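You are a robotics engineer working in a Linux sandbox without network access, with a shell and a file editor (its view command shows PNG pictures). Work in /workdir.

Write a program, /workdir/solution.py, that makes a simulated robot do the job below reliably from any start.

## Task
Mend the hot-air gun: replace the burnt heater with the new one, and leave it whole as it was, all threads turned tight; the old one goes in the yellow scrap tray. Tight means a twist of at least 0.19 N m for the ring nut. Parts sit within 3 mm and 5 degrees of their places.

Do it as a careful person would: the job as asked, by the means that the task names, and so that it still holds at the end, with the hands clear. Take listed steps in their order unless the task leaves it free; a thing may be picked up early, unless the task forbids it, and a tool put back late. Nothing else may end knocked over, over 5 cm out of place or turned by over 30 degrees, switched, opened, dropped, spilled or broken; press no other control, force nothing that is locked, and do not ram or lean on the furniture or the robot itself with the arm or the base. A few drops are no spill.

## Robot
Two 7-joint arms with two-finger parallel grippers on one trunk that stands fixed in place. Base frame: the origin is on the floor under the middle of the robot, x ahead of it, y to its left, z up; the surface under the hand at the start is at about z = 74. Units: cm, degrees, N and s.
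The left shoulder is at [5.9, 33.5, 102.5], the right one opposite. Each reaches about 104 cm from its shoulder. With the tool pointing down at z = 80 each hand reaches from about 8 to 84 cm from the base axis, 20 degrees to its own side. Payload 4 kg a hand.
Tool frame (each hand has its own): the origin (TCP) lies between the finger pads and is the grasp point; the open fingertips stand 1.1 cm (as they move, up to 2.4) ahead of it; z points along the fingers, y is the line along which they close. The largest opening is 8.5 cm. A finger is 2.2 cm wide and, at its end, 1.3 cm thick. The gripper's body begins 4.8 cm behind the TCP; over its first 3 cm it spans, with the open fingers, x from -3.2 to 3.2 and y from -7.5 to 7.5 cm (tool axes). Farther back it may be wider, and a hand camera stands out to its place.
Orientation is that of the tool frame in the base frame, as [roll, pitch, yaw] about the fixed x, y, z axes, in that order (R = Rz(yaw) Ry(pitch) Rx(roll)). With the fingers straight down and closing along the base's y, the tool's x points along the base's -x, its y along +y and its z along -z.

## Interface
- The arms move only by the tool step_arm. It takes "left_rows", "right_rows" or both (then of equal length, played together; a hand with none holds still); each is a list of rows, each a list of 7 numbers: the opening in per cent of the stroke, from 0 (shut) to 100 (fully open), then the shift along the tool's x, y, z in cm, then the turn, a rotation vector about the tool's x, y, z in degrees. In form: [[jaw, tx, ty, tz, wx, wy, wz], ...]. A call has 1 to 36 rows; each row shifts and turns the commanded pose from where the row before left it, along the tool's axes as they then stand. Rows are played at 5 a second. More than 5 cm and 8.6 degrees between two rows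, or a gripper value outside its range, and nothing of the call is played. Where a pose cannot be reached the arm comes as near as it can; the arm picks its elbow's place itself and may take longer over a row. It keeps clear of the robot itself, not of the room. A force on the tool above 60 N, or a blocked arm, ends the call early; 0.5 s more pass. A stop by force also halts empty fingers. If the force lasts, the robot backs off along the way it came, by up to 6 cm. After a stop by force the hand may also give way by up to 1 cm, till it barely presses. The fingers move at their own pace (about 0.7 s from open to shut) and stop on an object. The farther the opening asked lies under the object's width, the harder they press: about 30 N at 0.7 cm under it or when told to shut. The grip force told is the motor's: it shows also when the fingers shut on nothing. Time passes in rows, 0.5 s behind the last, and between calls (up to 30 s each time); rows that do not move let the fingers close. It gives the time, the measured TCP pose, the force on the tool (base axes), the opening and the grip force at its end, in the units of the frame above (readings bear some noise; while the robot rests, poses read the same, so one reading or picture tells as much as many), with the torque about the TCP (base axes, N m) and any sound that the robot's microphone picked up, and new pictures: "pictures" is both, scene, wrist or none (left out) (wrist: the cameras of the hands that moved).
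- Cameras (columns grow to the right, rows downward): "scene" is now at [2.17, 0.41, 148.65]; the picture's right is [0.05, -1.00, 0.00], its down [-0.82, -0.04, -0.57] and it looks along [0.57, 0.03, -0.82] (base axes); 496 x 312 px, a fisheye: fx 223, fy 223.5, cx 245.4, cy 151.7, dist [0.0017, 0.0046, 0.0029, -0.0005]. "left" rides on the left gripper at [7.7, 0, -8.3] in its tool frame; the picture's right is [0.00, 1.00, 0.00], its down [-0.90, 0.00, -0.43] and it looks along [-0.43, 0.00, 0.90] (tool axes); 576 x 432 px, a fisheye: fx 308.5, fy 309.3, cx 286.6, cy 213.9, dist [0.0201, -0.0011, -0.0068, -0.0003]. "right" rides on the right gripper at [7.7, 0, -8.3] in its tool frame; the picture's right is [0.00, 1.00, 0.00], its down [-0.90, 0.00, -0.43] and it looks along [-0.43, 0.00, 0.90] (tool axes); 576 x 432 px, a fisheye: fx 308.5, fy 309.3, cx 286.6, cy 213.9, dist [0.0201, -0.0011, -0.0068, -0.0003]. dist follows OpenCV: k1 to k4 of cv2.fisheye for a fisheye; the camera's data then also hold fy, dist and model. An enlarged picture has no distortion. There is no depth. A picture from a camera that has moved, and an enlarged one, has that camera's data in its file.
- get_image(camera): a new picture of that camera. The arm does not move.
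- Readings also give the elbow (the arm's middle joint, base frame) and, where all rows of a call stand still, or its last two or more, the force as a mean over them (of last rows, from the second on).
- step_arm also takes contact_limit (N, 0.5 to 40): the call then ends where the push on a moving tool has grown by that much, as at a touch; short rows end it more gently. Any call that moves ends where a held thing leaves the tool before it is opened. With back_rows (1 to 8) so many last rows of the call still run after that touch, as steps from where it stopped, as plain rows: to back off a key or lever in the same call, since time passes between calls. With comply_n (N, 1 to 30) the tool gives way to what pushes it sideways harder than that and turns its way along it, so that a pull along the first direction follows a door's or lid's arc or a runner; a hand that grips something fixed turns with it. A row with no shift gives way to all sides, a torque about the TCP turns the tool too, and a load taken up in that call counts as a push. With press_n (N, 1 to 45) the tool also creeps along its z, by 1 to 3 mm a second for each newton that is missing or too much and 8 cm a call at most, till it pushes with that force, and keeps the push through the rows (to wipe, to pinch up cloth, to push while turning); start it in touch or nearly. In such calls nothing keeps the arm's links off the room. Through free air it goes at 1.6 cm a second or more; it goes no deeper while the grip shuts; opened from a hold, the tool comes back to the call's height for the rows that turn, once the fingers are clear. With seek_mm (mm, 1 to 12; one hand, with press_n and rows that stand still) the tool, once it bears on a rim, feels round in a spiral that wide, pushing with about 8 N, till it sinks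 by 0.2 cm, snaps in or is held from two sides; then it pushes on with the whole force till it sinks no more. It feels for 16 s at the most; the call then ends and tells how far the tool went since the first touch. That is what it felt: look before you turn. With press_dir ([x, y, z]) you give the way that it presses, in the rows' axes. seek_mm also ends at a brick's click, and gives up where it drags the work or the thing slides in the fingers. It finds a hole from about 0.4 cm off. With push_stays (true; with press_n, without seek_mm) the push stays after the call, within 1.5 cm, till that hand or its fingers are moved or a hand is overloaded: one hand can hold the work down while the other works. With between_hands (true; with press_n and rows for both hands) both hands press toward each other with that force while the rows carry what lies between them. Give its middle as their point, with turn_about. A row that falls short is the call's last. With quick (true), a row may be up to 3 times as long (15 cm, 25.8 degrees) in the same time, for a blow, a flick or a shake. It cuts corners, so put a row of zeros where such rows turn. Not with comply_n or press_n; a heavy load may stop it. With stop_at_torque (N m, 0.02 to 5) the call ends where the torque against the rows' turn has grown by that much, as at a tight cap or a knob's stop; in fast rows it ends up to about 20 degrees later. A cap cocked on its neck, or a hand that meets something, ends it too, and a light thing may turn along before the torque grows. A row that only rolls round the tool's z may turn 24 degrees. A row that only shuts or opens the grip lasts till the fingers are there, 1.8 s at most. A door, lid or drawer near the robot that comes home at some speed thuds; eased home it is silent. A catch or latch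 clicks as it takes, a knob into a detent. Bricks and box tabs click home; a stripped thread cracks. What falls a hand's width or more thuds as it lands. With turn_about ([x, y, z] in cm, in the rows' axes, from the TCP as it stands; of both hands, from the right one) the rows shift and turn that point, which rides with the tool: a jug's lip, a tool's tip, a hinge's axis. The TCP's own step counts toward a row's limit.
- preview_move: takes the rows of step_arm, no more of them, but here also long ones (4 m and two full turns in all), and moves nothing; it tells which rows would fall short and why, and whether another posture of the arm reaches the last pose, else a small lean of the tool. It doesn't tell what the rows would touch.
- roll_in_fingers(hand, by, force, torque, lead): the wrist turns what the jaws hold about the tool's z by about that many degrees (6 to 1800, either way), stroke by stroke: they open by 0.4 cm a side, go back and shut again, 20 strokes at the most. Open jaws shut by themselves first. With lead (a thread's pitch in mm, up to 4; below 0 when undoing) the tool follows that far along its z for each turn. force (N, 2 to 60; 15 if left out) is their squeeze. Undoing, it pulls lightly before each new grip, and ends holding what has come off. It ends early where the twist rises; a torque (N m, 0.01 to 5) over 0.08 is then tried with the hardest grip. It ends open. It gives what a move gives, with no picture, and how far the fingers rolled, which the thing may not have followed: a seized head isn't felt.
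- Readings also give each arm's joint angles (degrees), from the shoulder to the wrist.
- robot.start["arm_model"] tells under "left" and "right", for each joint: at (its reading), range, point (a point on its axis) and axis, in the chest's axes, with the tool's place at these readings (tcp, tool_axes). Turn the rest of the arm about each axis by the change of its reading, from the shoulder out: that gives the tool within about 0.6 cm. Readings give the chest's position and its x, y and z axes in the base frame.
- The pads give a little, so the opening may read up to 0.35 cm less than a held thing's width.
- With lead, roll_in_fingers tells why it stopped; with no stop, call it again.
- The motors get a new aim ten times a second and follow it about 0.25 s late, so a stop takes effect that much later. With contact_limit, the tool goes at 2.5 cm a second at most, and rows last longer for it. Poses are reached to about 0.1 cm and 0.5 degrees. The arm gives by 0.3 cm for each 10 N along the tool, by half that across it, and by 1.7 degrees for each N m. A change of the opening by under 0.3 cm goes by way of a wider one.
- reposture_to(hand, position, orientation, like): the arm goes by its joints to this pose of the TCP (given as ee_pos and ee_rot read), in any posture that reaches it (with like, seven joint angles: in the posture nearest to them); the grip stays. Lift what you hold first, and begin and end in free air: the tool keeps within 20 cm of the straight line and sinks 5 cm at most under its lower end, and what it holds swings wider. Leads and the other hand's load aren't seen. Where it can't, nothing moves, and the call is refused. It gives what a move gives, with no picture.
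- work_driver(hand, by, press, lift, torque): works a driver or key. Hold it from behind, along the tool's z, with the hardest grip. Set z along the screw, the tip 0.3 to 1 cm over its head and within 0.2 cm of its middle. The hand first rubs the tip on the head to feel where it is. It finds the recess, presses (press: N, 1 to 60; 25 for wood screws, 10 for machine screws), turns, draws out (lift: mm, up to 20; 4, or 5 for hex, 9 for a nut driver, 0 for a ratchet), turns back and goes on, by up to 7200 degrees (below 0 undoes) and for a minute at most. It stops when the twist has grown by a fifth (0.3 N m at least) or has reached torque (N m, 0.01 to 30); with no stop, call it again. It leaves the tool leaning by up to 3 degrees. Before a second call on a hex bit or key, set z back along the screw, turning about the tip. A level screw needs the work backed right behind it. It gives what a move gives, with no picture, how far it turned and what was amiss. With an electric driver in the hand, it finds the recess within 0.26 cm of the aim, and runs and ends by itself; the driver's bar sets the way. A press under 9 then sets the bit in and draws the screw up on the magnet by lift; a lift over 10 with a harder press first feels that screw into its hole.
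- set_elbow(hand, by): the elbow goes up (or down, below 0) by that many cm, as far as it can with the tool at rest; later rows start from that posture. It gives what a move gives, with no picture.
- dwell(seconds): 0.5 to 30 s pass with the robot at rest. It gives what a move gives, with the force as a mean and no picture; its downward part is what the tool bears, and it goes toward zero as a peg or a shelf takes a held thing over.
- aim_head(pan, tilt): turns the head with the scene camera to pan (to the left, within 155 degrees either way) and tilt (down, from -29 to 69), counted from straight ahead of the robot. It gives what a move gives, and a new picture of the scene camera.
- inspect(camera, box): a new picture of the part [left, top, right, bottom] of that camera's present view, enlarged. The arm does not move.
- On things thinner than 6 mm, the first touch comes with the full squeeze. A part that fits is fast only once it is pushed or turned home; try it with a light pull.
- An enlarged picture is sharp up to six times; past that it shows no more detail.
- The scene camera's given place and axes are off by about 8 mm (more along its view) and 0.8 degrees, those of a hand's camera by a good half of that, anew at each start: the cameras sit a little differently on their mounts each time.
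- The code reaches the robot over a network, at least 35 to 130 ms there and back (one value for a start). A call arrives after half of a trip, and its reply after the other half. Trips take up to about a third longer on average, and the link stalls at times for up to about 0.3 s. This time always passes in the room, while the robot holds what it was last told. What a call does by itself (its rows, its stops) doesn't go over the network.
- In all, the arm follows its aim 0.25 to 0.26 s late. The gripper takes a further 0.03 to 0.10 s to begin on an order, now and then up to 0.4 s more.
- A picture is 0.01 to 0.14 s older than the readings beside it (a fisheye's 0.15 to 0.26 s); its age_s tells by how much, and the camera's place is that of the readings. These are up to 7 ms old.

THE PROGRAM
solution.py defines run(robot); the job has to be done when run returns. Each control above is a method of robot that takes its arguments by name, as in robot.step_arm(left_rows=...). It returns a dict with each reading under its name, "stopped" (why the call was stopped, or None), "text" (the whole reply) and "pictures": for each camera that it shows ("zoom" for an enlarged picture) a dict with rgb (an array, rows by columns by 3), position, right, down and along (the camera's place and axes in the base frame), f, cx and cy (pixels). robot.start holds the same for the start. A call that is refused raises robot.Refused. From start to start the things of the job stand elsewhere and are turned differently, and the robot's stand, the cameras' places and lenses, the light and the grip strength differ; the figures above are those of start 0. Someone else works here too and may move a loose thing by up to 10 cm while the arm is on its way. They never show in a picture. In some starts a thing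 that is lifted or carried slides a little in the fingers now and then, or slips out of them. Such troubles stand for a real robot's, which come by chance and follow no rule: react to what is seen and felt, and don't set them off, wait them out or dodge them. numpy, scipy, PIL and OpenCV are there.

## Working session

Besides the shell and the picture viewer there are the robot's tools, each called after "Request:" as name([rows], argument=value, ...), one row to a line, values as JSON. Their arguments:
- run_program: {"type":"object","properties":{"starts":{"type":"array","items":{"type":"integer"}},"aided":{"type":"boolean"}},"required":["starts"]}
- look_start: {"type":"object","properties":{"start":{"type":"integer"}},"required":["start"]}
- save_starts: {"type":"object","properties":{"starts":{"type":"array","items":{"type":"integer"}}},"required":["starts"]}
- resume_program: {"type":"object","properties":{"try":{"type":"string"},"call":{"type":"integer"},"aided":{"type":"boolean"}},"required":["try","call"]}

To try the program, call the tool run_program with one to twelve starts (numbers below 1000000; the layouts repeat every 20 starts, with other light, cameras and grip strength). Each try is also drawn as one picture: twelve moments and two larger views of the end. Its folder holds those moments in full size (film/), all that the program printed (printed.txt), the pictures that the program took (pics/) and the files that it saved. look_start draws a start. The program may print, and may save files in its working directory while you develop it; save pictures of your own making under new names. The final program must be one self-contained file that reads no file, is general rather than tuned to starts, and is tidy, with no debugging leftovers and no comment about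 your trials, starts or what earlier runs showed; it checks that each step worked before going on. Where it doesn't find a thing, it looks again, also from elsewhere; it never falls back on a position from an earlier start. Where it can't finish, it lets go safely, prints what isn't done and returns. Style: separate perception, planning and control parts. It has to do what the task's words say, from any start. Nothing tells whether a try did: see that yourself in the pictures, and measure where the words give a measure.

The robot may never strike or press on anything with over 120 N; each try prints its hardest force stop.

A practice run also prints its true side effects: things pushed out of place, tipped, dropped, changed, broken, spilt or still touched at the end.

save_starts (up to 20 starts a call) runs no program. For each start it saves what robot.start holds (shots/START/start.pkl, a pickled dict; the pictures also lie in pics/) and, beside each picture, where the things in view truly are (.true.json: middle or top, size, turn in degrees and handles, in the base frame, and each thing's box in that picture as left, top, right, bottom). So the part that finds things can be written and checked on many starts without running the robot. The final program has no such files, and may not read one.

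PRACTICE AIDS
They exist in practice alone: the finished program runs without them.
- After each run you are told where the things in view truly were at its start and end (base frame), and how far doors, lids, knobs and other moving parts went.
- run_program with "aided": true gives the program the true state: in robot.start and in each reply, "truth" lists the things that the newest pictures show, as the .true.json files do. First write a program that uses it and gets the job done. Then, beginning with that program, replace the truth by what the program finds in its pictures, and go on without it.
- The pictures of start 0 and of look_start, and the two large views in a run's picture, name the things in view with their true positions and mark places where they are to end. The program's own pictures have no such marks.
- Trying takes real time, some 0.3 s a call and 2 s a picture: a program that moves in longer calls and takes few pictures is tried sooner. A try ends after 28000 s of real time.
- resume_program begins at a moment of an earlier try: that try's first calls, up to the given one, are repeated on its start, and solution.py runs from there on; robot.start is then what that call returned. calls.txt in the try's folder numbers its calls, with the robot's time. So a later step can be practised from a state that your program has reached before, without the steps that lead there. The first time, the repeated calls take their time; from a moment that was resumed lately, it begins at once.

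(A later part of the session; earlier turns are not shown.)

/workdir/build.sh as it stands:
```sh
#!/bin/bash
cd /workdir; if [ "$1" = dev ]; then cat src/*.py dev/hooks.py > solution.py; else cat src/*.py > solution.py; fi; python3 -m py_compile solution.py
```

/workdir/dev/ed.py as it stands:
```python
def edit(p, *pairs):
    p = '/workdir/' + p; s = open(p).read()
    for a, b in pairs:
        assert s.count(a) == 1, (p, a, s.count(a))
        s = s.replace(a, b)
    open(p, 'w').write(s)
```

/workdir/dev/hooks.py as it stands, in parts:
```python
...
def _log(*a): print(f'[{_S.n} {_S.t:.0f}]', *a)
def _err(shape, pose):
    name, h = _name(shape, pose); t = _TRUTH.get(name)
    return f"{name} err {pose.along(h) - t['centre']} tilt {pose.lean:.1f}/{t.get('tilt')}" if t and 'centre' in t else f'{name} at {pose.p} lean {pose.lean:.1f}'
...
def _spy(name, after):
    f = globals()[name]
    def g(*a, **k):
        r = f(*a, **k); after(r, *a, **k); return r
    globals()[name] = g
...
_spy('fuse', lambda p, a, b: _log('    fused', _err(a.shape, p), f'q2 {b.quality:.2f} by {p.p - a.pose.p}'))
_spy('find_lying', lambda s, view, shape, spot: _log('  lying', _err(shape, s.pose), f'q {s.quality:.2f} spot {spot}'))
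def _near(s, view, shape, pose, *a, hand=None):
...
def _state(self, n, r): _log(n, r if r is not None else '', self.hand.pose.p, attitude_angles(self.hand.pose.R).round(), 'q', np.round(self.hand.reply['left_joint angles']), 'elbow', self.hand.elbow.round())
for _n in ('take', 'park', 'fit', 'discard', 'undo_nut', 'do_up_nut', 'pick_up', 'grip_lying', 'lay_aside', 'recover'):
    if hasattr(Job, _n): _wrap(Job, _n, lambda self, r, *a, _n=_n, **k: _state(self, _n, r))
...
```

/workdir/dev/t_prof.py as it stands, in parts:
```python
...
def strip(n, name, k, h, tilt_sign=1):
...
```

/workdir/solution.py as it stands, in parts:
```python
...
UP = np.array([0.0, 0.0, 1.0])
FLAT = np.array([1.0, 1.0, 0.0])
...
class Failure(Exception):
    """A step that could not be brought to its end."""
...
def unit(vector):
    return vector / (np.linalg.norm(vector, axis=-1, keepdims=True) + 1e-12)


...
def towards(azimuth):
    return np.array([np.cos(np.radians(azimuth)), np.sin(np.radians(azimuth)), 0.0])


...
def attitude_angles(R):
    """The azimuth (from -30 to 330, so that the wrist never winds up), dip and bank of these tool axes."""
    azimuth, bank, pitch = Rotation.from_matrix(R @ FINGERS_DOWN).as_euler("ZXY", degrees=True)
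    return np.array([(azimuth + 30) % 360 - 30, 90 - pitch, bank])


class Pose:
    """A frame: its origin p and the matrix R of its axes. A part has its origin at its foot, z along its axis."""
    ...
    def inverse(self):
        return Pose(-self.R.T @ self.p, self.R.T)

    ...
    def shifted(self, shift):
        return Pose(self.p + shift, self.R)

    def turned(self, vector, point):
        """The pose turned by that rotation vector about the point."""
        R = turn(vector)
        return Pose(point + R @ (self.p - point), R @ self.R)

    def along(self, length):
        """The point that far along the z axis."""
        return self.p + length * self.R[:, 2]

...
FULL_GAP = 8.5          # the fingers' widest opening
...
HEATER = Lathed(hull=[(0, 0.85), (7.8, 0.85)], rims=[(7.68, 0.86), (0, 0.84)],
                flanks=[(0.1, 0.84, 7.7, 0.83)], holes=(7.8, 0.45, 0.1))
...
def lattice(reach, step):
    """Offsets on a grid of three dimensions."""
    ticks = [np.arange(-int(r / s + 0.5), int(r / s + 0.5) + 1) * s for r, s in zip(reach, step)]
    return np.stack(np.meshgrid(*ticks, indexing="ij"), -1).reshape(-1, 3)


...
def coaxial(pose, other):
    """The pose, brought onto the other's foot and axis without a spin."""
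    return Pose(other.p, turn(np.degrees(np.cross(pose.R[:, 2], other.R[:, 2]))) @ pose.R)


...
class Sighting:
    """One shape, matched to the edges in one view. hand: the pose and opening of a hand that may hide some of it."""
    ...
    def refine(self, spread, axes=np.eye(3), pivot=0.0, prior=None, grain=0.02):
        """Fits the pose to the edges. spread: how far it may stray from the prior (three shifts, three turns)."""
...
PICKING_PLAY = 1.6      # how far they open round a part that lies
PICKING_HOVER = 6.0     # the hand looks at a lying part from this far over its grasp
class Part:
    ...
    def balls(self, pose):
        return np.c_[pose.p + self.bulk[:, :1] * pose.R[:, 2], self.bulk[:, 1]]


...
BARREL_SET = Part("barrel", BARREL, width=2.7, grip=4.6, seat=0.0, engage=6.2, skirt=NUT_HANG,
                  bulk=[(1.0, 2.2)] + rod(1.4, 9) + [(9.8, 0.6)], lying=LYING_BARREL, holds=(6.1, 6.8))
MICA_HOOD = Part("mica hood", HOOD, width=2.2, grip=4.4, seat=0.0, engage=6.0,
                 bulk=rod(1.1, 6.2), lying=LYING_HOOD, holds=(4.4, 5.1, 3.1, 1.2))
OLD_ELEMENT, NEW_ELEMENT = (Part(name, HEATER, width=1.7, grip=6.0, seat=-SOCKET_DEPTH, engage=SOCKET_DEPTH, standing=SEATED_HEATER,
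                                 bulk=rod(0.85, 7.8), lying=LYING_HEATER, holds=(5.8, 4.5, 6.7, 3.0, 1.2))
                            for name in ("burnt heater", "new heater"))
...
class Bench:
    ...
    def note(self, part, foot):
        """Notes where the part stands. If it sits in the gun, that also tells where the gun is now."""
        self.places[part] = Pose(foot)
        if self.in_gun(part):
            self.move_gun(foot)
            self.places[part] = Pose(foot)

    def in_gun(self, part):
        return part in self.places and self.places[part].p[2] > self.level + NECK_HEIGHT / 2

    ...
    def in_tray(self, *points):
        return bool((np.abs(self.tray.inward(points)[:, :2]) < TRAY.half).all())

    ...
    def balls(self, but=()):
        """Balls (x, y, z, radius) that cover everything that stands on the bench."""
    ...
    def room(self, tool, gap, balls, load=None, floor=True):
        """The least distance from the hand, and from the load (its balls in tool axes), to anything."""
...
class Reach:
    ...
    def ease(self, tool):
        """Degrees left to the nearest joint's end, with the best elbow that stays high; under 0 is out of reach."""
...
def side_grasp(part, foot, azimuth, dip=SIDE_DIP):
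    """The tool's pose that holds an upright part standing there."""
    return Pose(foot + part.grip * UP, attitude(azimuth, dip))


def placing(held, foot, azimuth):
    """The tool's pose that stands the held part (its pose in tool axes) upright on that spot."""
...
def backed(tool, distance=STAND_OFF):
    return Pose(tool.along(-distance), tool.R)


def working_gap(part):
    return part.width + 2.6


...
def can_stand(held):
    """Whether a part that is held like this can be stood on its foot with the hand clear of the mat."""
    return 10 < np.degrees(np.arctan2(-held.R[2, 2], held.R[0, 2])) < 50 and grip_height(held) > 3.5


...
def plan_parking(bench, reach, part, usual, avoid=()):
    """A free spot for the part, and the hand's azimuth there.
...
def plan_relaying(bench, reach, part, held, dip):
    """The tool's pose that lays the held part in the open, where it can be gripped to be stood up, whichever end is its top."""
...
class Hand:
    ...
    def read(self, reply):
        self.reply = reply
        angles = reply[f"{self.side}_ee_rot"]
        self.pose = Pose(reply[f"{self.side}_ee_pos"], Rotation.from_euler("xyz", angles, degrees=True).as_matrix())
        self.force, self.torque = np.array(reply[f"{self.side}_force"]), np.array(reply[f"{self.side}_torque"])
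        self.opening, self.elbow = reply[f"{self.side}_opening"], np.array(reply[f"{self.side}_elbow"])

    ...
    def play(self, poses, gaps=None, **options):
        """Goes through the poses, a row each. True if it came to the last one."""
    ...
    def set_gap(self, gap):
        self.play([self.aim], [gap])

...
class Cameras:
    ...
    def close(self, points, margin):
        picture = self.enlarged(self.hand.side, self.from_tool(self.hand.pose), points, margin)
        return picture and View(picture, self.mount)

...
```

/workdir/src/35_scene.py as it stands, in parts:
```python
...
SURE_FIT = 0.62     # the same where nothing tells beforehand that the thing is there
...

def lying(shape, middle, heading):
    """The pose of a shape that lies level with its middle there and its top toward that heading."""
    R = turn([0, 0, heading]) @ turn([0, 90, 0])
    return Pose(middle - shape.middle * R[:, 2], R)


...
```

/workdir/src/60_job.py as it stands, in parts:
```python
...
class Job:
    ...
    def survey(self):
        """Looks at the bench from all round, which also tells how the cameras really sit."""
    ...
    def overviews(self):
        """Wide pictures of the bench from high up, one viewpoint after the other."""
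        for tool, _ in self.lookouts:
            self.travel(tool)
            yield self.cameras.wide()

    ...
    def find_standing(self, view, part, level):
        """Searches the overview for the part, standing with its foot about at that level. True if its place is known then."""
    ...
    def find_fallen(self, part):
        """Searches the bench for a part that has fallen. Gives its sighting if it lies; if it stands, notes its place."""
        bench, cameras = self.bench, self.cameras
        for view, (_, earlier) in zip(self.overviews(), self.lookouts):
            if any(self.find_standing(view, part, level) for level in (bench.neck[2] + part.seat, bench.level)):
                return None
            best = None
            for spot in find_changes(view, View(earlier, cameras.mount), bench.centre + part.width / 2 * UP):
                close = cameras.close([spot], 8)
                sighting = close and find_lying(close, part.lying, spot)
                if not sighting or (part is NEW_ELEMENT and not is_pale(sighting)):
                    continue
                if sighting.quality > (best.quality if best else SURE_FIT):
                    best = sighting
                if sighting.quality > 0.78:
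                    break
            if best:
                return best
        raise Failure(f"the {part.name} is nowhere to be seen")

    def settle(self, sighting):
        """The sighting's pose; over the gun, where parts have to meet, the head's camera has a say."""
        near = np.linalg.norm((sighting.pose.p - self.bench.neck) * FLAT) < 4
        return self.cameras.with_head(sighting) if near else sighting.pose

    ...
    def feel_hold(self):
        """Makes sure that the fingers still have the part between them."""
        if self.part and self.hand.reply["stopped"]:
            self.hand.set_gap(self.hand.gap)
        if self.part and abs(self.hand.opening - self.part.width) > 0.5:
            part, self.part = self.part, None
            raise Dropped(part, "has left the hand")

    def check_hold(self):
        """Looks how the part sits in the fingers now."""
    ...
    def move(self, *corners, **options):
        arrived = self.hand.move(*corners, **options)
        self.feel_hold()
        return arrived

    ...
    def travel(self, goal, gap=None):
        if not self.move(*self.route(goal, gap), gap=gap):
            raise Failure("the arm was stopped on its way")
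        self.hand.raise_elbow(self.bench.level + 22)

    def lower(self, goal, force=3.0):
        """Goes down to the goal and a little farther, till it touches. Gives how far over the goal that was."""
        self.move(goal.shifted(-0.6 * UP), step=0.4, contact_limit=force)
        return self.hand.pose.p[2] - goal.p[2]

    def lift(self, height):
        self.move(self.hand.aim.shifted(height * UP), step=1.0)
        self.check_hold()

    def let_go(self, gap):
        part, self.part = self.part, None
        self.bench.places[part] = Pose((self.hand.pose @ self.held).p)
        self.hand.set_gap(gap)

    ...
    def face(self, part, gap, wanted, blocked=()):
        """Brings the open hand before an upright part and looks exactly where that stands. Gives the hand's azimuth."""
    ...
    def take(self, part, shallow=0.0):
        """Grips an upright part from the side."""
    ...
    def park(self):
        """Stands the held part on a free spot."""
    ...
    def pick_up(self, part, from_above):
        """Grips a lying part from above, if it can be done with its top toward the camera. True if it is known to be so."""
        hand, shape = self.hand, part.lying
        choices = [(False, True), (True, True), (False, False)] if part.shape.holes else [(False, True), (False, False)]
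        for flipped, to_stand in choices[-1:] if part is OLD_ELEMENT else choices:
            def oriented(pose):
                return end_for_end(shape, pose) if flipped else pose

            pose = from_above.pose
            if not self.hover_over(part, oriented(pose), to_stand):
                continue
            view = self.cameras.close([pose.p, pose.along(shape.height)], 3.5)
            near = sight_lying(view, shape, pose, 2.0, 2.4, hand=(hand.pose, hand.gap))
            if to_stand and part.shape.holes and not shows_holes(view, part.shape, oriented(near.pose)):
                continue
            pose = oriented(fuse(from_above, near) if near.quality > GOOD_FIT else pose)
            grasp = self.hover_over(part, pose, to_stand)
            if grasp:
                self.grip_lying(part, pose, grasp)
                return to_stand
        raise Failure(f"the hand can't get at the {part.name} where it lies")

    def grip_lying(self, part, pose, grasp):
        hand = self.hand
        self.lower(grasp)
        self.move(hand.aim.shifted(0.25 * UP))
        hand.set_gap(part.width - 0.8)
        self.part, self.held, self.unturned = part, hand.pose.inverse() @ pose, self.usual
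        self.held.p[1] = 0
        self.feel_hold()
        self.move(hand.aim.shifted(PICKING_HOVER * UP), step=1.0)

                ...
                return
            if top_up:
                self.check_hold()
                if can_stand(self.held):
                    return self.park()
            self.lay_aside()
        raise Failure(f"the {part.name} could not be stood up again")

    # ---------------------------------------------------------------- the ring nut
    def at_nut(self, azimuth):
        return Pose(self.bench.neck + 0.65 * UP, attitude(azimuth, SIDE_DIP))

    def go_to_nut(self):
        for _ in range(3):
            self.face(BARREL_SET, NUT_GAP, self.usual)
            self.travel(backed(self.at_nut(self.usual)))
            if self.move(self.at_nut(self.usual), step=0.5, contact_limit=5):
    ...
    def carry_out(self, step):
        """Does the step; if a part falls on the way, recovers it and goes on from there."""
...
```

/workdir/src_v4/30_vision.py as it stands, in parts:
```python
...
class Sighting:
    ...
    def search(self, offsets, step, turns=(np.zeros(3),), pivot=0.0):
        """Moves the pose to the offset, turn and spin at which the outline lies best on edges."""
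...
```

```bash
cd /workdir; cat > dev/rec.sh <<'EOF'
#!/bin/bash
# prints the recovery parts of the logs
for f in "$@"; do echo "== $f"; awk '/PROVOKED|DROPPED/{p=1} p{print} /\] recover|Traceback/{p=0}' runs/$f/log.txt | grep -v -e '  ribs' -e '   !preview' | cut -c1-${W:-170}; done
EOF
chmod +x dev/rec.sh; dev/rec.sh 029_start0 029_start1 029_start2 029_start3
```

```text
== 029_start0
[111 242] PROVOKED ('mica hood', 'park') [53.4  10.83 88.82]
[111 242] DROPPED the mica hood has left the hand
dropped: the mica hood has left the hand
[118 255]   see mica hood err [  0.13 -13.3   12.81] tilt 0.2/0 q 0.33 off [ 0.56  0.25 -0.94]
[119 255]   see mica hood err [-9.58 -6.69 14.64] tilt 0.4/0 q 0.30 off [ 0.08 -0.22  0.9 ]
[120 255]   see mica hood err [ -2.31 -13.44  13.29] tilt 0.6/0 q 0.34 off [ 0.37 -0.06 -0.45]
[121 255]   see mica hood err [-0.04  0.09 -0.14] tilt 0.5/0 q 0.95 off [ 0.05  0.07 -0.18]
[123 269]   see mica hood err [-0.04  0.04  0.09] tilt 0.0/0 q 0.98 off [ 0.02 -0.04  0.23]
[123 269] recover  [53.59 17.77 81.43] [88. 20. -0.] q [-50.  89. -66.  91.   4.  48. 105.] elbow [ 32.  66. 104.]
[154 318] PROVOKED ('new heater', 'fit') [46.71  7.53 88.52]
[154 318] DROPPED the new heater has left the hand
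dropped: the new heater has left the hand
[161 331]   see burnt heater err [10.21 -1.96 12.28] tilt 0.0/90 q 0.40 off [ 1.03  0.04 -2.26]
[162 331]   see new heater err [25.83 -8.02 10.56] tilt 0.3/0 q 0.28 off [ 1.47  0.18 -0.99]
[163 331]   see new heater err [33.6  -7.02 10.71] tilt 0.9/0 q 0.22 off [ 1.64  0.26 -0.83]
[164 331]   see new heater err [-0.12  0.08  0.03] tilt 0.3/0 q 0.97 off [ 0.03 -0.12  0.39]
[166 342]   see new heater err [-0.09  0.21  0.17] tilt 0.2/0 q 0.98 off [0.04 0.17 0.14]
[166 342] recover  [45.28 16.04 83.6 ] [88. 20. -0.] q [-58.  91. -72. 109.  18.  37.  92.] elbow [ 27.  69. 103.]
== 029_start1
[161 319] PROVOKED ('new heater', 'fit') [42.51  6.3  89.61]
[161 319] DROPPED the new heater has left the hand
dropped: the new heater has left the hand
[168 331]   see new heater err [  6.04 -11.52   9.74] tilt 0.3/0 q 0.38 off [ 0.99 -0.16 -1.84]
[169 331]   see new heater err [17.34 15.5  11.87] tilt 0.6/0 q 0.20 off [-0.1  -0.62  0.3 ]
[170 331]   see new heater err [ 24.75 -10.2   10.75] tilt 0.4/0 q 0.24 off [ 1.33 -0.   -0.83]
[171 331]   see new heater err [-0.08 -0.12 -0.03] tilt 0.5/0 q 0.99 off [ 0.05 -0.08  0.3 ]
[173 342]   see new heater err [-0.05  0.03  0.06] tilt 0.3/0 q 0.90 off [0.03 0.17 0.08]
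[173 342] recover  [40.73 15.92 83.69] [85. 20. -0.] q [-56.  80. -59. 115.  -7.  36. 118.] elbow [ 29.  68. 110.]
[206 384] PROVOKED ('mica hood', 'fit') [49.81  2.95 99.75]
[206 384] DROPPED the mica hood has left the hand
dropped: the mica hood has left the hand
[213 396]   see mica hood err [-16.37   0.15  14.28] tilt 0.3/90 q 0.41 off [ 0.24  0.39 -1.5 ]
[214 396]   see mica hood err [-5.36 -7.94 13.89] tilt 0.2/90 q 0.39 off [ 1.07 -0.29 -1.89]
[215 396]   see mica hood err [-9.7   0.07 14.85] tilt 0.7/90 q 0.31 off [ 0.42  0.29 -0.93]
[216 396]   see mica hood err [-15.38   3.     2.58] tilt 0.7/90 q 0.28 off [-0.37 -0.52  0.51]
[217 396]   see mica hood err [16.8  -4.01  1.52] tilt 0.4/90 q 0.09 off [ 0.8   0.22 -0.56]
[218 396]   see mica hood err [-15.35 -16.85   3.18] tilt 0.2/90 q 0.23 off [-0.02  0.48  1.11]
[219 396]   lying mica hood err [-4.43  2.98  1.28] tilt 100.9/90 q 0.47 spot [50.01  6.65 76.08]
[220 396]   lying mica hood err [  3.76 -10.11   0.32] tilt 98.3/90 q 0.36 spot [55.26 -4.1  76.08]
[221 396]   lying mica hood err [ 0.21  0.01 -0.3 ] tilt 92.3/90 q 0.88 spot [53.26  4.15 76.08]
[221 396] hover True None
[223 424] hover True (array([56.48,  4.35, 77.29]), array([151., 108.,   0.]))
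[224 424]   near mica hood err [-0.23  0.18 -0.3 ] tilt 87.2/90 q 1.00
[224 424]   holes 0.196
[224 424]     fused mica hood err [ 0.06  0.01 -0.06] tilt 89.9/90 q2 1.00 by [-0.13  0.02  0.11]
[226 429] hover True (array([56.41,  4.33, 77.49]), array([152., 110.,   0.]))
[227 433]    !step_arm row 18 contact [56.39, 4.31, 77.43] [0.4, 0.5, 1.9] 3.84
[227 433] lower -0.06
[230 437] grip_lying  [56.46  4.34 83.66] [152. 110.   0.] q [ 23.  66. -21.  39.  17.  97.  -8.] elbow [ 42.  18. 119.]
[230 437] pick_up True [56.46  4.34 83.66] [152. 110.   0.] q [ 23.  66. -21.  39.  17.  97.  -8.] elbow [ 42.  18. 119.]
[231 437]   held mica hood err [-0.05 -0.03  0.08] tilt 89.9/90 q 0.89 grip [0.09 0.1  1.57] slid [ 0.05  0.13 -0.17]
[231 437]    can_stand True
[233 446]   held mica hood err [-0.1   0.05  0.04] tilt 0.4/0 q 0.96 grip [0.05 0.1  1.62] slid [-0.04  0.01  0.04]
[235 450]    !step_arm row 7 contact [53.16, 15.58, 79.91] [-1.4, 0.7, 0.1] 2.15
[236 451] lower 0.03
[239 454]   see mica hood err [-0.07  0.02  0.08] tilt 0.4/0 q 0.97 off [ 0.01 -0.04 -0.02]
[239 454] park  [53.64 22.12 82.32] [85. 20. -0.] q [-53.  91. -71.  85.  11.  59. 101.] elbow [ 31.  67. 103.]
[239 454] recover  [53.64 22.12 82.32] [85. 20. -0.] q [-53.  91. -71.  85.  11.  59. 101.] elbow [ 31.  67. 103.]
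== 029_start2
[95 222] PROVOKED ('barrel', 'park') [54.75  3.02 88.87]
[95 222] DROPPED the barrel has left the hand
dropped: the barrel has left the hand
[102 234]   see steel barrel err [-12.5   -3.1   12.41] tilt 0.7/0 q 0.36 off [ 0.41  0.44 -1.44]
[103 234]   see steel barrel err [ -5.72 -10.05  15.  ] tilt 0.2/0 q 0.33 off [ 0.23 -0.03  1.16]
[104 234]   see steel barrel err [-7.56 -4.08 11.91] tilt 0.4/0 q 0.30 off [ 0.82  0.63 -1.93]
[105 234]   see steel barrel err [-0.05  0.06  0.15] tilt 0.3/0 q 0.91 off [0.12 0.07 0.01]
[107 256]   see steel barrel err [-0.09 -0.04  0.19] tilt 0.3/0 q 0.93 off [-0.05 -0.13  0.04]
[107 256] recover  [54.97  9.89 82.18] [88. 20. -0.] q [-42.  90. -70.  92.   8.  39.  98.] elbow [ 37.  62. 103.]
[118 276] PROVOKED ('mica hood', 'park') [62.21  5.92 85.45]
[118 276] DROPPED the mica hood has left the hand
dropped: the mica hood has left the hand
[125 290]   see mica hood err [-12.88  -5.78  13.22] tilt 0.3/0 q 0.33 off [ 0.28  0.06 -0.57]
[126 290]   see mica hood err [ 16.69 -11.01  12.82] tilt 0.5/0 q 0.16 off [ 1.79 -0.02 -0.97]
[127 290]   see mica hood err [ -7.64 -13.35  11.51] tilt 0.7/0 q 0.38 off [ 1.81  0.02 -2.28]
[128 290]   see mica hood err [ 0.22  0.15 -0.26] tilt 0.5/0 q 0.98 off [ 0.28  0.16 -0.35]
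[130 304]   see mica hood err [-0.08 -0.01  0.03] tilt 0.3/0 q 0.98 off [-0.27 -0.14  0.29]
[130 304] recover  [62.51 12.42 81.63] [88. 20.  0.] q [-37.  95. -76.  72.  15.  54.  94.] elbow [39. 59. 99.]
[161 357] PROVOKED ('new heater', 'fit') [49.07 -1.4  91.84]
[161 357] DROPPED the new heater has left the hand
dropped: the new heater has left the hand
[168 370]   see new heater err [ 3.45 -8.56 10.61] tilt 0.5/0 q 0.26 off [ 0.64  0.02 -1.39]
[169 370]   see new heater err [-5.01 -1.67 12.04] tilt 0.2/0 q 0.50 off [ 0.07 -0.05  0.05]
[170 370]   see new heater err [23.44 -6.79 10.89] tilt 0.4/0 q 0.28 off [ 1.74 -0.03 -1.1 ]
[171 370]   see new heater err [-0.09 -0.04  0.2 ] tilt 0.3/0 q 0.95 off [-0.04  0.1   0.1 ]
[173 382]   see new heater err [-0.12  0.06  0.17] tilt 0.3/0 q 0.95 off [-0.01  0.12 -0.03]
[173 382] recover  [47.32  7.81 83.54] [88. 20. -0.] q [-46.  93. -75. 108.  25.  29.  81.] elbow [ 34.  64. 101.]
== 029_start3
[95 209] PROVOKED ('barrel', 'park') [ 53.94   7.77 101.02]
[95 209] still held
[98 213]    !step_arm row 4 the held thing left the tool [54.32, 9.6, 94.63] [0.1, 0.8, -1.8] 1.91
[99 214] DROPPED the barrel has left the hand
dropped: the barrel has left the hand
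[106 226]   see steel barrel err [-10.46   4.74  -6.29] tilt 0.4/27 q 0.35 off [ 0.21  0.48 -1.11]
[107 226]   see steel barrel err [-11.12  -6.99  -3.72] tilt 0.2/27 q 0.20 off [-0.16  0.5   1.46]
[108 226]   see steel barrel err [-3.32 -1.91 -6.23] tilt 0.3/27 q 0.35 off [ 1.22  0.13 -1.05]
[109 226]   see steel barrel err [ -9.46   7.88 -18.69] tilt 0.4/27 q 0.36 off [-0.58 -0.87  0.19]
[110 226]   see steel barrel err [  2.13  -2.1  -18.9 ] tilt 0.3/27 q 0.25 off [ 0.05  0.38 -0.02]
[111 226]   see steel barrel err [  9.33  -0.99 -20.44] tilt 0.1/27 q 0.22 off [ 0.14  0.07 -1.56]
[112 226]   lying steel barrel err [  7.29  -3.42 -21.69] tilt 117.4/27 q 0.53 spot [64.22  1.52 76.32]
[113 226]   lying steel barrel err [  6.    -2.05 -20.93] tilt 111.9/27 q 0.52 spot [63.47  5.52 76.32]
[114 226]   lying steel barrel err [ 15.8    6.72 -20.96] tilt 117.1/27 q 0.25 spot [68.22  8.27 76.32]
[115 226]   lying steel barrel err [ 24.86  10.01 -19.21] tilt 112.3/27 q 0.43 spot [77.22 11.77 76.32]
[116 226]   lying steel barrel err [  6.13  -2.06 -21.12] tilt 112.2/27 q 0.47 spot [60.22  2.02 76.32]
[117 226]   lying steel barrel err [ 19.66   6.92 -20.58] tilt 85.7/27 q 0.33 spot [72.97 11.27 76.32]
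[118 226]   lying steel barrel err [ 10.47   0.81 -19.95] tilt 110.9/27 q 0.34 spot [68.22  1.77 76.32]
[119 226]   lying steel barrel err [ 20.16   5.76 -22.32] tilt 92.3/27 q 0.35 spot [72.22  7.27 76.32]
[120 226]   lying steel barrel err [ -0.07  -2.62 -20.55] tilt 105.5/27 q 0.33 spot [56.22  2.27 76.32]
[121 226]   lying steel barrel err [ 20.     5.76 -22.21] tilt 91.2/27 q 0.41 spot [76.22  7.77 76.32]
[122 226]   lying steel barrel err [ 26.76  10.95 -21.28] tilt 111.8/27 q 0.38 spot [82.47 16.27 76.32]
[123 226]   lying steel barrel err [  7.07  -3.2  -21.97] tilt 112.8/27 q 0.49 spot [61.72 -1.73 76.32]
[126 305]   see steel barrel err [-6.65  5.01 -6.35] tilt 0.1/27 q 0.41 off [-0.21  0.43 -1.17]
[127 305]   see steel barrel err [-6.5  -6.61 -3.67] tilt 0.4/27 q 0.27 off [0.11 0.59 1.51]
[128 305]   see steel barrel err [ 0.68  1.54 -3.87] tilt 0.3/27 q 0.19 off [-0.45 -0.15  1.31]
[129 305]   see steel barrel err [ -7.68   8.04 -18.99] tilt 0.8/27 q 0.37 off [-0.33  0.08 -0.11]
[130 305]   see steel barrel err [ -8.44   8.99 -19.72] tilt 0.3/27 q 0.32 off [-0.06 -0.26 -0.84]
[131 305]   see steel barrel err [  5.7    3.84 -17.46] tilt 0.2/27 q 0.11 off [ 0.36 -0.57  1.41]
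[132 305]   lying steel barrel err [ -0.52   2.25 -21.55] tilt 92.5/27 q 0.28 spot [57.47  6.27 76.32]
[133 305]   lying steel barrel err [  0.89  -1.99 -20.74] tilt 121.0/27 q 0.33 spot [55.97  1.52 76.32]
[134 305]   lying steel barrel err [  8.29   7.21 -20.17] tilt 100.0/27 q 0.44 spot [60.97  9.77 76.32]
[135 305]   lying steel barrel err [  3.26   1.54 -22.23] tilt 118.1/27 q 0.43 spot [59.97  3.02 76.32]
[136 305]   lying steel barrel err [  8.53   7.54 -21.19] tilt 98.1/27 q 0.44 spot [63.72 15.27 76.32]
[137 305]   lying steel barrel err [  4.32   9.41 -20.36] tilt 106.4/27 q 0.41 spot [56.97 10.27 76.32]
[138 305]   lying steel barrel err [  5.42   5.51 -22.39] tilt 95.0/27 q 0.22 spot [62.72  6.02 76.32]
[139 305]   lying steel barrel err [ -0.04  -4.3  -19.98] tilt 114.4/27 q 0.42 spot [59.22 -0.98 76.32]
[140 305]   lying steel barrel err [  0.87  -1.22 -20.83] tilt 115.5/27 q 0.32 spot [53.47  5.77 76.32]
[141 305]   lying steel barrel err [  7.32   6.92 -18.36] tilt 101.8/27 q 0.48 spot [59.97 13.77 76.32]
[142 305]   lying steel barrel err [-32.87  36.04 -23.12] tilt 110.2/27 q 0.38 spot [21.97 44.27 76.32]
[143 305]   lying steel barrel err [  8.44   7.51 -20.91] tilt 99.3/27 q 0.46 spot [64.72 11.27 76.32]
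[146 381]   see steel barrel err [-2.93  6.32 -4.41] tilt 0.7/27 q 0.30 off [ 0.19 -0.2   0.77]
[147 381]   see steel barrel err [-0.47  0.48 -5.97] tilt 0.4/27 q 0.22 off [ 0.04 -0.11 -0.79]
[148 381]   see steel barrel err [-2.77 -5.05 -4.8 ] tilt 0.3/27 q 0.19 off [-0.06  0.23  0.37]
[149 381]   see steel barrel err [ -3.33   2.66 -20.07] tilt 0.2/27 q 0.26 off [-0.1  -0.34 -1.19]
[150 381]   see steel barrel err [ -6.24   8.32 -17.55] tilt 1.1/27 q 0.40 off [ 0.   -0.04  1.33]
[151 381]   see steel barrel err [ -3.62  -0.79 -17.79] tilt 0.3/27 q 0.13 off [-0.06  0.09  1.09]
[152 381]   lying steel barrel err [ -3.23  -1.86 -20.61] tilt 111.1/27 q 0.34 spot [50.47 -1.23 76.32]
[153 381]   lying steel barrel err [ -1.64  -1.61 -19.4 ] tilt 97.9/27 q 0.38 spot [49.22  2.77 76.32]
[154 381]   lying steel barrel err [ -6.29   0.72 -24.3 ] tilt 67.2/27 q 0.35 spot [49.47  7.77 76.32]
[155 381]   lying steel barrel err [ -1.54  -1.57 -19.  ] tilt 98.8/27 q 0.38 spot [52.97  4.27 76.32]
[156 381]   lying steel barrel err [ -3.38  -2.21 -21.  ] tilt 111.9/27 q 0.36 spot [46.47 -0.23 76.32]
[157 381]   lying steel barrel err [ -3.48  -3.68 -22.17] tilt 114.0/27 q 0.31 spot [52.47 -4.73 76.32]
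[158 381]   lying steel barrel err [ -8.41 -13.09 -22.2 ] tilt 116.7/27 q 0.29 spot [48.47 -4.73 76.32]
[159 381]   lying steel barrel err [ -2.47  -2.91 -19.81] tilt 120.2/27 q 0.37 spot [54.22  0.27 76.32]
Stopped: the barrel is nowhere to be seen. Not done: take off the ring nut and the barrel; take off the mica hood; put the burnt heater in the scrap tray; fit the new hea
[162 443] end {'new heater': ([45.3, 14.5, 79.2], 0), 'steel barrel': ([53.7, 4.7, 97.7], 27), 'heat shield ring': ([53.4, 3.3, 94.8], 27), 'air nozzle': ([54.1, 6.6, 101
```

View /workdir/runs/029_start3/film.png

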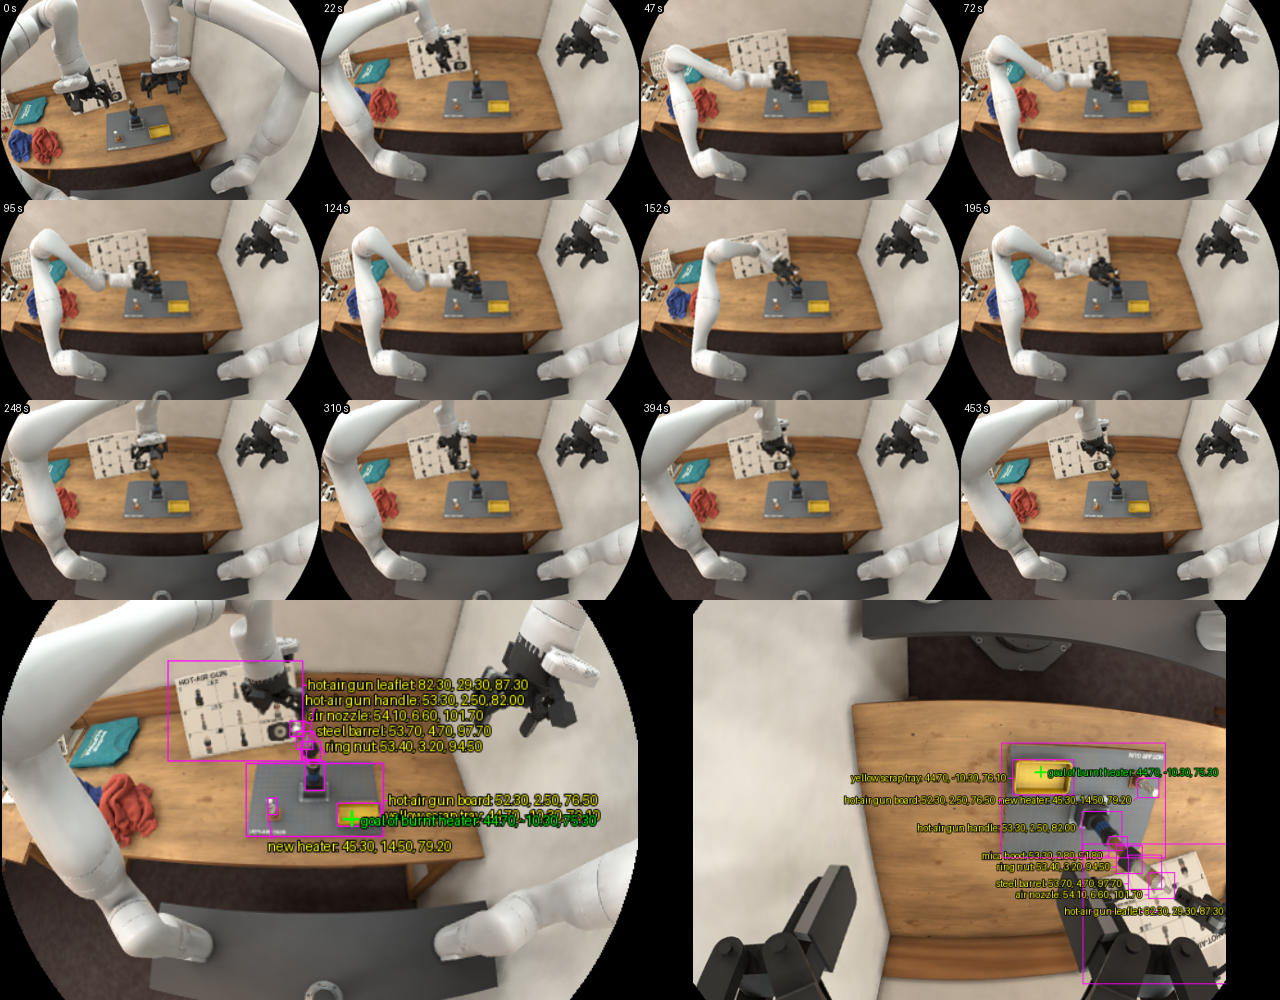

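```bash
cd /workdir; grep -n -B6 -A3 "left the tool" runs/026_start63/log.txt runs/024_start53/log.txt | cut -d- -f2- | cut -c1-210; echo; for f in runs/02[0-9]_*/log.txt; do grep -H "held .* slid" $f | python3 -c "
import sys,re
for l in sys.stdin:
    m=re.search(r'slid \[(.*?)\]',l); v=[float(x) for x in m.group(1).split()]
    if sum(x*x for x in v)**.5>0.45: print(l.strip()[5:190])
"; done; sed -n '/undo_nut/,$p' runs/026_start72/log.txt | head -24 | cut -c1-200
```

```text
63-[153 333]   see new heater at [53.4   2.66 87.03] lean 0.3 q 0.93 off [0.04 0.12 0.24]
64-[154 333]     fused new heater at [53.38  2.39 86.84] lean 0.4 q2 0.86 by [-0.03 -0.27 -0.19]
65-[154 333] fit True [53.48  9.21 95.47] [88. 21.  0.] q [-31.  54. -41.  97. -47.  54. 128.] elbow [ 35.  51. 127.]
66-[156 337]   see mica hood at [62.37 15.79 75.02] lean 0.2 q 0.98 off [0.01 0.06 0.02]
67-[158 343] take  [62.39 15.75 79.45] [88. 20.  0.] q [-28.  78. -33.  71. -38.  64. 131.] elbow [ 42.  52. 112.]
68-[160 344]   held mica hood at [62.57 15.74 77.98] lean 0.1 q 0.94 grip [-0.16  0.01 -0.06] slid [-0.11  0.   -0.03]
0.3] 1.41
70-[162 348] Traceback (most recent call last):
71-[   File "solution.py", line 1626, in h
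72-[     try: g()
-
29-[98 221] park  [65.83 16.4  81.9 ] [88. 20.  0.] q [-14.  73.  -6.  63. -62.  82. 136.] elbow [ 45.  43. 115.]
30-[100 224]   see mica hood at [58.21  2.48 88.59] lean 0.4 q 0.95 off [-0.03  0.03 -0.07]
31-[101 224]     fused mica hood at [58.22  2.47 88.61] lean 0.4 q2 0.81 by [ 0.01 -0.01  0.03]
32-[103 230] take  [58.21  2.43 92.89] [88. 20.  0.] q [ -5.  54. -11.  88. -71.  68. 138.] elbow [ 40.  36. 128.]
33-[105 232]   held mica hood at [58.24  2.53 95.95] lean 0.7 q 0.87 grip [ 0.19 -0.02 -0.23] slid [ 0.1  -0.06 -0.11]
34-[106 232]     fused mica hood at [58.23  2.54 95.93] lean 0.5 q2 0.76 by [-0.01  0.01 -0.02]
runs/024_start53/log.txt:35:[107 239]    !step_arm row 13 the held thing left the tool [59.67, 15.96, 80.76] [0.4, 0.0, 0.3] 1.32
36-[108 239] Traceback (most recent call last):
37-[   File "solution.py", line 1616, in h
38-[     try: g()

024_start37/log.txt:[89 202]   held steel barrel at [58.52  2.54 96.45] lean 0.3 q 0.88 grip [-1.36 -0.02  0.23] slid [-1.2 -0.   0.3]
024_start37/log.txt:[121 254]   held new heater at [58.4   2.58 90.27] lean 0.1 q 0.83 grip [ 0.61 -0.01  0.32] slid [ 0.57 -0.01 -0.39]
024_start48/log.txt:[131 279]   held new heater at [43.09 -1.1  87.15] lean 73.9 q 0.60 grip [-0.06  0.09  1.1 ] slid [0.11 0.12 1.01]
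029_start2/log.txt:[179 391]   held new heater err [-0.15  0.    0.05] tilt 0.5/1 q 0.84 grip [-0.49  0.02  0.12] slid [-0.45  0.    0.29]
[90 230] undo_nut  [48.62  9.95 92.16] [88. 20. -0.] q [-45.  70. -64. 107. -20.  36. 113.] elbow [ 33.  61. 118.]
[92 231]   see steel barrel at [48.37  2.59 88.69] lean 0.0 q 0.97 off [ 0.06 -0.    0.01]
[93 231]     fused steel barrel at [48.37  2.59 88.66] lean 0.2 q2 0.82 by [ 0.   -0.   -0.03]
[95 238] take  [48.26  2.54 93.3 ] [88. 20. -0.] q [-37.  70. -67. 108. -23.  26. 110.] elbow [ 37.  57. 118.]
[96 238]   ribs [-0.07 -0.02  0.  ]
[98 239]   ribs [-0.05 -0.01  0.  ]
[100 242]    hood_is_down False
[102 244]    hood_is_down False
[104 248]    hood_is_down False
[105 252]    !step_arm heard: pop [48.37, 2.67, 97.7] [0.2, -0.7, -0.5] 2.6
[106 252]    hood_is_down False
[108 256]    hood_is_down False
[110 259]    hood_is_down False
[112 263]    hood_is_down False
[114 267]    hood_is_down False
[116 271]    hood_is_down False
[118 274]    hood_is_down False
[120 278]    hood_is_down False
[122 282]    hood_is_down False
[124 286]    hood_is_down False
[126 288]    hood_is_down False
[128 293]    hood_is_down False
[130 296]    hood_is_down False
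[132 300]    hood_is_down False
```

```bash
cd /workdir; sed -n '/undo_nut/,$p' runs/020_start17/log.txt | cut -c1-170 | head -40; grep "left the tool" runs/026_start63/log.txt
```

```text
[71 211] undo_nut  [58.49  9.96 92.11] [88. 20.  0.] q [-25.  60. -33.  86. -49.  60. 130.] elbow [ 38.  49. 124.]
[73 213]   see steel barrel at [58.24  2.4  88.63] lean 0.7 q 0.96 off [-0.04 -0.16 -0.  ]
[74 213]     fused steel barrel at [58.25  2.49 88.64] lean 0.4 q2 0.71 by [0.01 0.09 0.01]
[76 219] take  [58.2   2.58 93.25] [88. 20.  0.] q [-18.  58. -35.  88. -54.  54. 129.] elbow [ 40.  45. 125.]
[79 221]    ribs_row 272.0366972477064
[79 221]    ribs_row 271.05420560747666
[81 223]    hood_is_down False
[83 227]    hood_is_down False
[85 231]    hood_is_down False
[87 236]    hood_is_down False
[88 239]    !step_arm row 14 contact [58.16, 2.49, 93.27] [0.3, 1.2, -0.8] 2.7
[89 240] lower 0.03
[92 243]   see steel barrel at [58.18  2.35 88.69] lean 0.7 q 0.95 off [ 0.03 -0.04  0.03]
[93 243]     fused steel barrel at [58.19  2.45 88.67] lean 0.4 q2 0.73 by [ 0.    0.09 -0.02]
[103 276] twist -0.92
[106 282] undo_nut  [58.58 10.17 92.07] [89. 20.  0.] q [-25.  59. -32.  87. -50.  61. 130.] elbow [ 39.  48. 124.]
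[108 283]   see steel barrel at [57.84  3.51 88.62] lean 0.7 q 0.93 off [-0.35  1.06 -0.05]
[109 283]     fused steel barrel at [57.84  3.59 88.64] lean 0.4 q2 0.73 by [0.   0.09 0.01]
[111 285]   see steel barrel at [57.77  3.48 88.61] lean 0.8 q 0.96 off [-0.07 -0.12 -0.03]
[112 285]     fused steel barrel at [57.78  3.58 88.65] lean 0.5 q2 0.75 by [0.01 0.1  0.04]
[114 292] take  [57.75  3.73 93.19] [88. 20.  0.] q [-19.  58. -34.  89. -54.  55. 130.] elbow [ 40.  45. 125.]
[117 293]    ribs_row 278.30049261083747
[117 293]    ribs_row 273.5010438413361
[119 295]    hood_is_down False
[121 300]    hood_is_down False
[123 304]    hood_is_down False
[125 308]    hood_is_down False
[126 311]    !step_arm row 13 contact [57.81, 3.68, 93.21] [0.2, -0.1, -0.1] 2.63
[127 312] lower -0.03
[130 315]   see steel barrel at [57.73  3.43 88.63] lean 0.7 q 0.97 off [-0.1  -0.1  -0.04]
[131 315]     fused steel barrel at [57.74  3.6  88.69] lean 0.3 q2 0.78 by [0.01 0.16 0.06]
[141 348] twist -1.11
[144 353] undo_nut  [58.54 10.24 92.12] [89. 20. -0.] q [-24.  58. -30.  87. -52.  62. 132.] elbow [ 39.  48. 125.]
[146 356]   see steel barrel at [57.64  4.24 88.6 ] lean 0.7 q 0.95 off [-0.1   0.64 -0.09]
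[147 356]     fused steel barrel at [57.64  4.32 88.63] lean 0.4 q2 0.76 by [-0.    0.08  0.03]
[149 362] take  [57.61  4.34 93.24] [98. 20. -0.] q [-23.  55. -36. 100. -68.  44. 140.] elbow [ 37.  47. 127.]
[152 364]    ribs_row 280.3975155279503
[152 364]    ribs_row 274.34653465346537
[153 365]    !step_arm row 5 contact [57.74, 4.35, 93.26] [-0.1, 0.0, 0.7] 2.68
[154 366] lower 0.03
[161 348]    !step_arm row 9 the held thing left the tool [62.38, 15.67, 102.32] [0.4, 0.3, -0.3] 1.41
```

```bash
cd /workdir/dev; python3 - <<'EOF'
from ed import edit
edit('src/35_scene.py', ('''def lying(shape, middle, heading):''', '''def sight_perched(view, shape, foot, rise):
    """Fits a shape that stands, upright or aslant, with its foot between that place and so much over it."""
    across = unit(np.cross(foot - view.eye.p, UP))
    offsets = lattice((0.7, 0, rise / 2 + 0.5), (0.14, 1, 0.14)) @ np.array([across, np.cross(UP, across), UP])
    leans = [lean for lean in lattice((35, 35, 0), (7, 7, 1)) if np.linalg.norm(lean) < 38]
    sighting = Sighting(view, shape, Pose(foot + rise / 2 * UP))
    sighting.search(offsets, 0.14, leans)
    return sighting.refine([0.7, 0.7, 1, 6, 6, 30], grain=0.03)


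def lying(shape, middle, heading):'''))
s = open('/workdir/src/60_job.py').read()
a = s.index('    def grip_lying('); b = s.index('    # ---------------------------------------------------------------- the ring nut')
s = s[:a] + '''    def grip(self, part, pose):
        """Shuts the fingers on the part, which is at that pose."""
        self.hand.set_gap(part.width - 0.8)
        self.part, self.held, self.unturned = part, self.hand.pose.inverse() @ pose, self.usual
        self.held.p[1] = 0
        self.feel_hold()

    def lay_aside(self):
        """Lays a part that was picked up as it lay on a spot where the hand gets at it better."""
        part, hand = self.part, self.hand
        goal = plan_relaying(self.bench, self.reach, part, self.held, attitude_angles(hand.aim.R)[1])
        self.travel(goal.shifted(PICKING_HOVER * UP))
        self.lower(goal.shifted(-UP), force=2.0)
        self.let_go(part.width + PICKING_PLAY)
        self.move(goal.shifted(PICKING_HOVER * UP), step=1.0)

    def recover_from_gun(self, part):
        """True if the part has fallen on to the gun. Unless it sits in its place there, it is taken down."""
        bench = self.bench
        home, rise = bench.neck + part.seat * UP, part.engage + part.skirt
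        bench.places[part] = Pose(home + rise * UP)
        self.travel(backed(side_grasp(part, home + rise / 2 * UP, self.usual), 11), FULL_GAP)
        del bench.places[part]
        view = self.cameras.close([home, home + (rise + part.shape.height) * UP], 3.5)
        sighting = sight_perched(view, part.standing, home, rise)
        if sighting.quality < SURE_FIT:
            return False
        pose = coaxial(Pose(home), self.settle(sighting))
        if pose.p[2] < home[2] + 0.4:
            bench.note(part, pose.p)
            self.face(part, working_gap(part), self.usual)
            return True
        grasp = pose @ side_grasp(part, np.zeros(3), self.usual)
        self.move(backed(grasp, 9))
        self.move(grasp, step=0.5, gap=working_gap(part) + 1, contact_limit=4)
        self.grip(part, pose)
        self.move(self.hand.aim.shifted((home[2] + rise + 1.5 - pose.p[2]) * pose.R[:, 2]), step=0.8)
        self.check_hold()
        self.park()
        return True

    def recover_from_bench(self, part):
        """Finds the part on the bench and stands it up if it lies. The burnt heater stays in the tray, or else in the hand."""
        for _ in range(4):
            self.bench.places.pop(part, None)
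            sighting = self.find_fallen(part)
            if sighting is None:
                return
            if part is OLD_ELEMENT and self.bench.in_tray(sighting.pose.p, sighting.pose.along(HEATER.height)):
                return
            top_up = self.pick_up(part, sighting)
            if part is OLD_ELEMENT:
                return
            if top_up:
                self.check_hold()
                if can_stand(self.held):
                    return self.park()
            self.lay_aside()
        raise Failure(f"the {part.name} could not be stood up again")

    def recover(self, part):
        """Draws the hand back and up from where the part was lost, then sees where that has gone."""
        hand = self.hand
        self.bench.places.pop(part, None)
        hand.set_gap(max(hand.gap, part.width + PICKING_PLAY))
        self.move(backed(hand.aim), step=1.0, contact_limit=4)
        self.move(Pose(hand.aim.p * FLAT + self.lookouts[0][0].p[2] * UP, hand.aim.R))
        if not self.recover_from_gun(part):
            self.recover_from_bench(part)

''' + s[b:]
open('/workdir/src/60_job.py', 'w').write(s)
edit('src/60_job.py',
('''                self.grip_lying(part, pose, grasp)
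''', '''                self.lower(grasp)
                self.move(hand.aim.shifted(0.25 * UP))
                self.grip(part, pose)
                self.move(hand.aim.shifted(PICKING_HOVER * UP), step=1.0)
'''),
('''            if any(self.find_standing(view, part, level) for level in (bench.neck[2] + part.seat, bench.level)):
''', '''            if self.find_standing(view, part, bench.level):
'''),
('''            self.travel(tool)
''', '''            self.travel(tool, None if self.part else FULL_GAP)
'''))
edit('dev/hooks.py', ("'grip_lying', ", "'grip', 'recover_from_gun', "),
("_spy('find_lying',", "_spy('sight_perched', lambda s, view, shape, *a: _log('  perched', _err(shape, s.pose), f'q {s.quality:.2f}'))\n_spy('find_lying',"))
EOF
cat > exp_cycle.py <<'EOF'

# ---- experiment: parts are let fall again and again, aslant, and recovered
def _topple(job, part):
    hand, b = job.hand, job.bench
    gun = b.in_gun(part)
    job.take(part); job.lift(part.engage + part.skirt + 1.2 if gun else 3)
    spot, az = plan_parking(b, job.reach, part, job.usual)
    for _ in range(50):
        foot = b.centre + _RNG.uniform(0.5, 1.1) * (spot - b.centre) + _RNG.normal(0, 2.5, 3) * FLAT + _RNG.uniform(5, 15) * UP
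        goal = placing(job.held, foot, az); goal = goal.turned(_RNG.uniform(8, 15) * towards(_RNG.uniform(0, 360)), goal.p)
        if b.room(goal, part.width + 1, b.balls(), part.balls(job.held)) > 1 and job.reach.ease(goal) > 3: break
    job.travel(goal)
    hand.set_gap(part.width + 2); hand.play([hand.aim] * 3); hand.set_gap(part.width - 0.8)
    _log('PROVOKED', part.name, hand.pose.p); job.feel_hold()
def _exp(robot):
    global _RNG
    _RNG = np.random.default_rng(int(abs(np.sum(robot.start['pictures']['left']['position']) * 1e4)))
    job = Job(robot); job.survey(); job.carry_out(job.remove_barrel)
    for part in [MICA_HOOD] * 2 + [NEW_ELEMENT] * 2 + [BARREL_SET] * 2 + [OLD_ELEMENT]:
        once = [1]
        job.carry_out(lambda: once and once.pop() and _topple(job, part))
        print('ok', part.name[0], end=' | ')
    job.carry_out(job.remove_heater); print('done')
_run = _exp
EOF
cd ..; cat src/*.py dev/hooks.py dev/exp_cycle.py > solution.py; python3 -m py_compile solution.py
```

```text
(no output)
```

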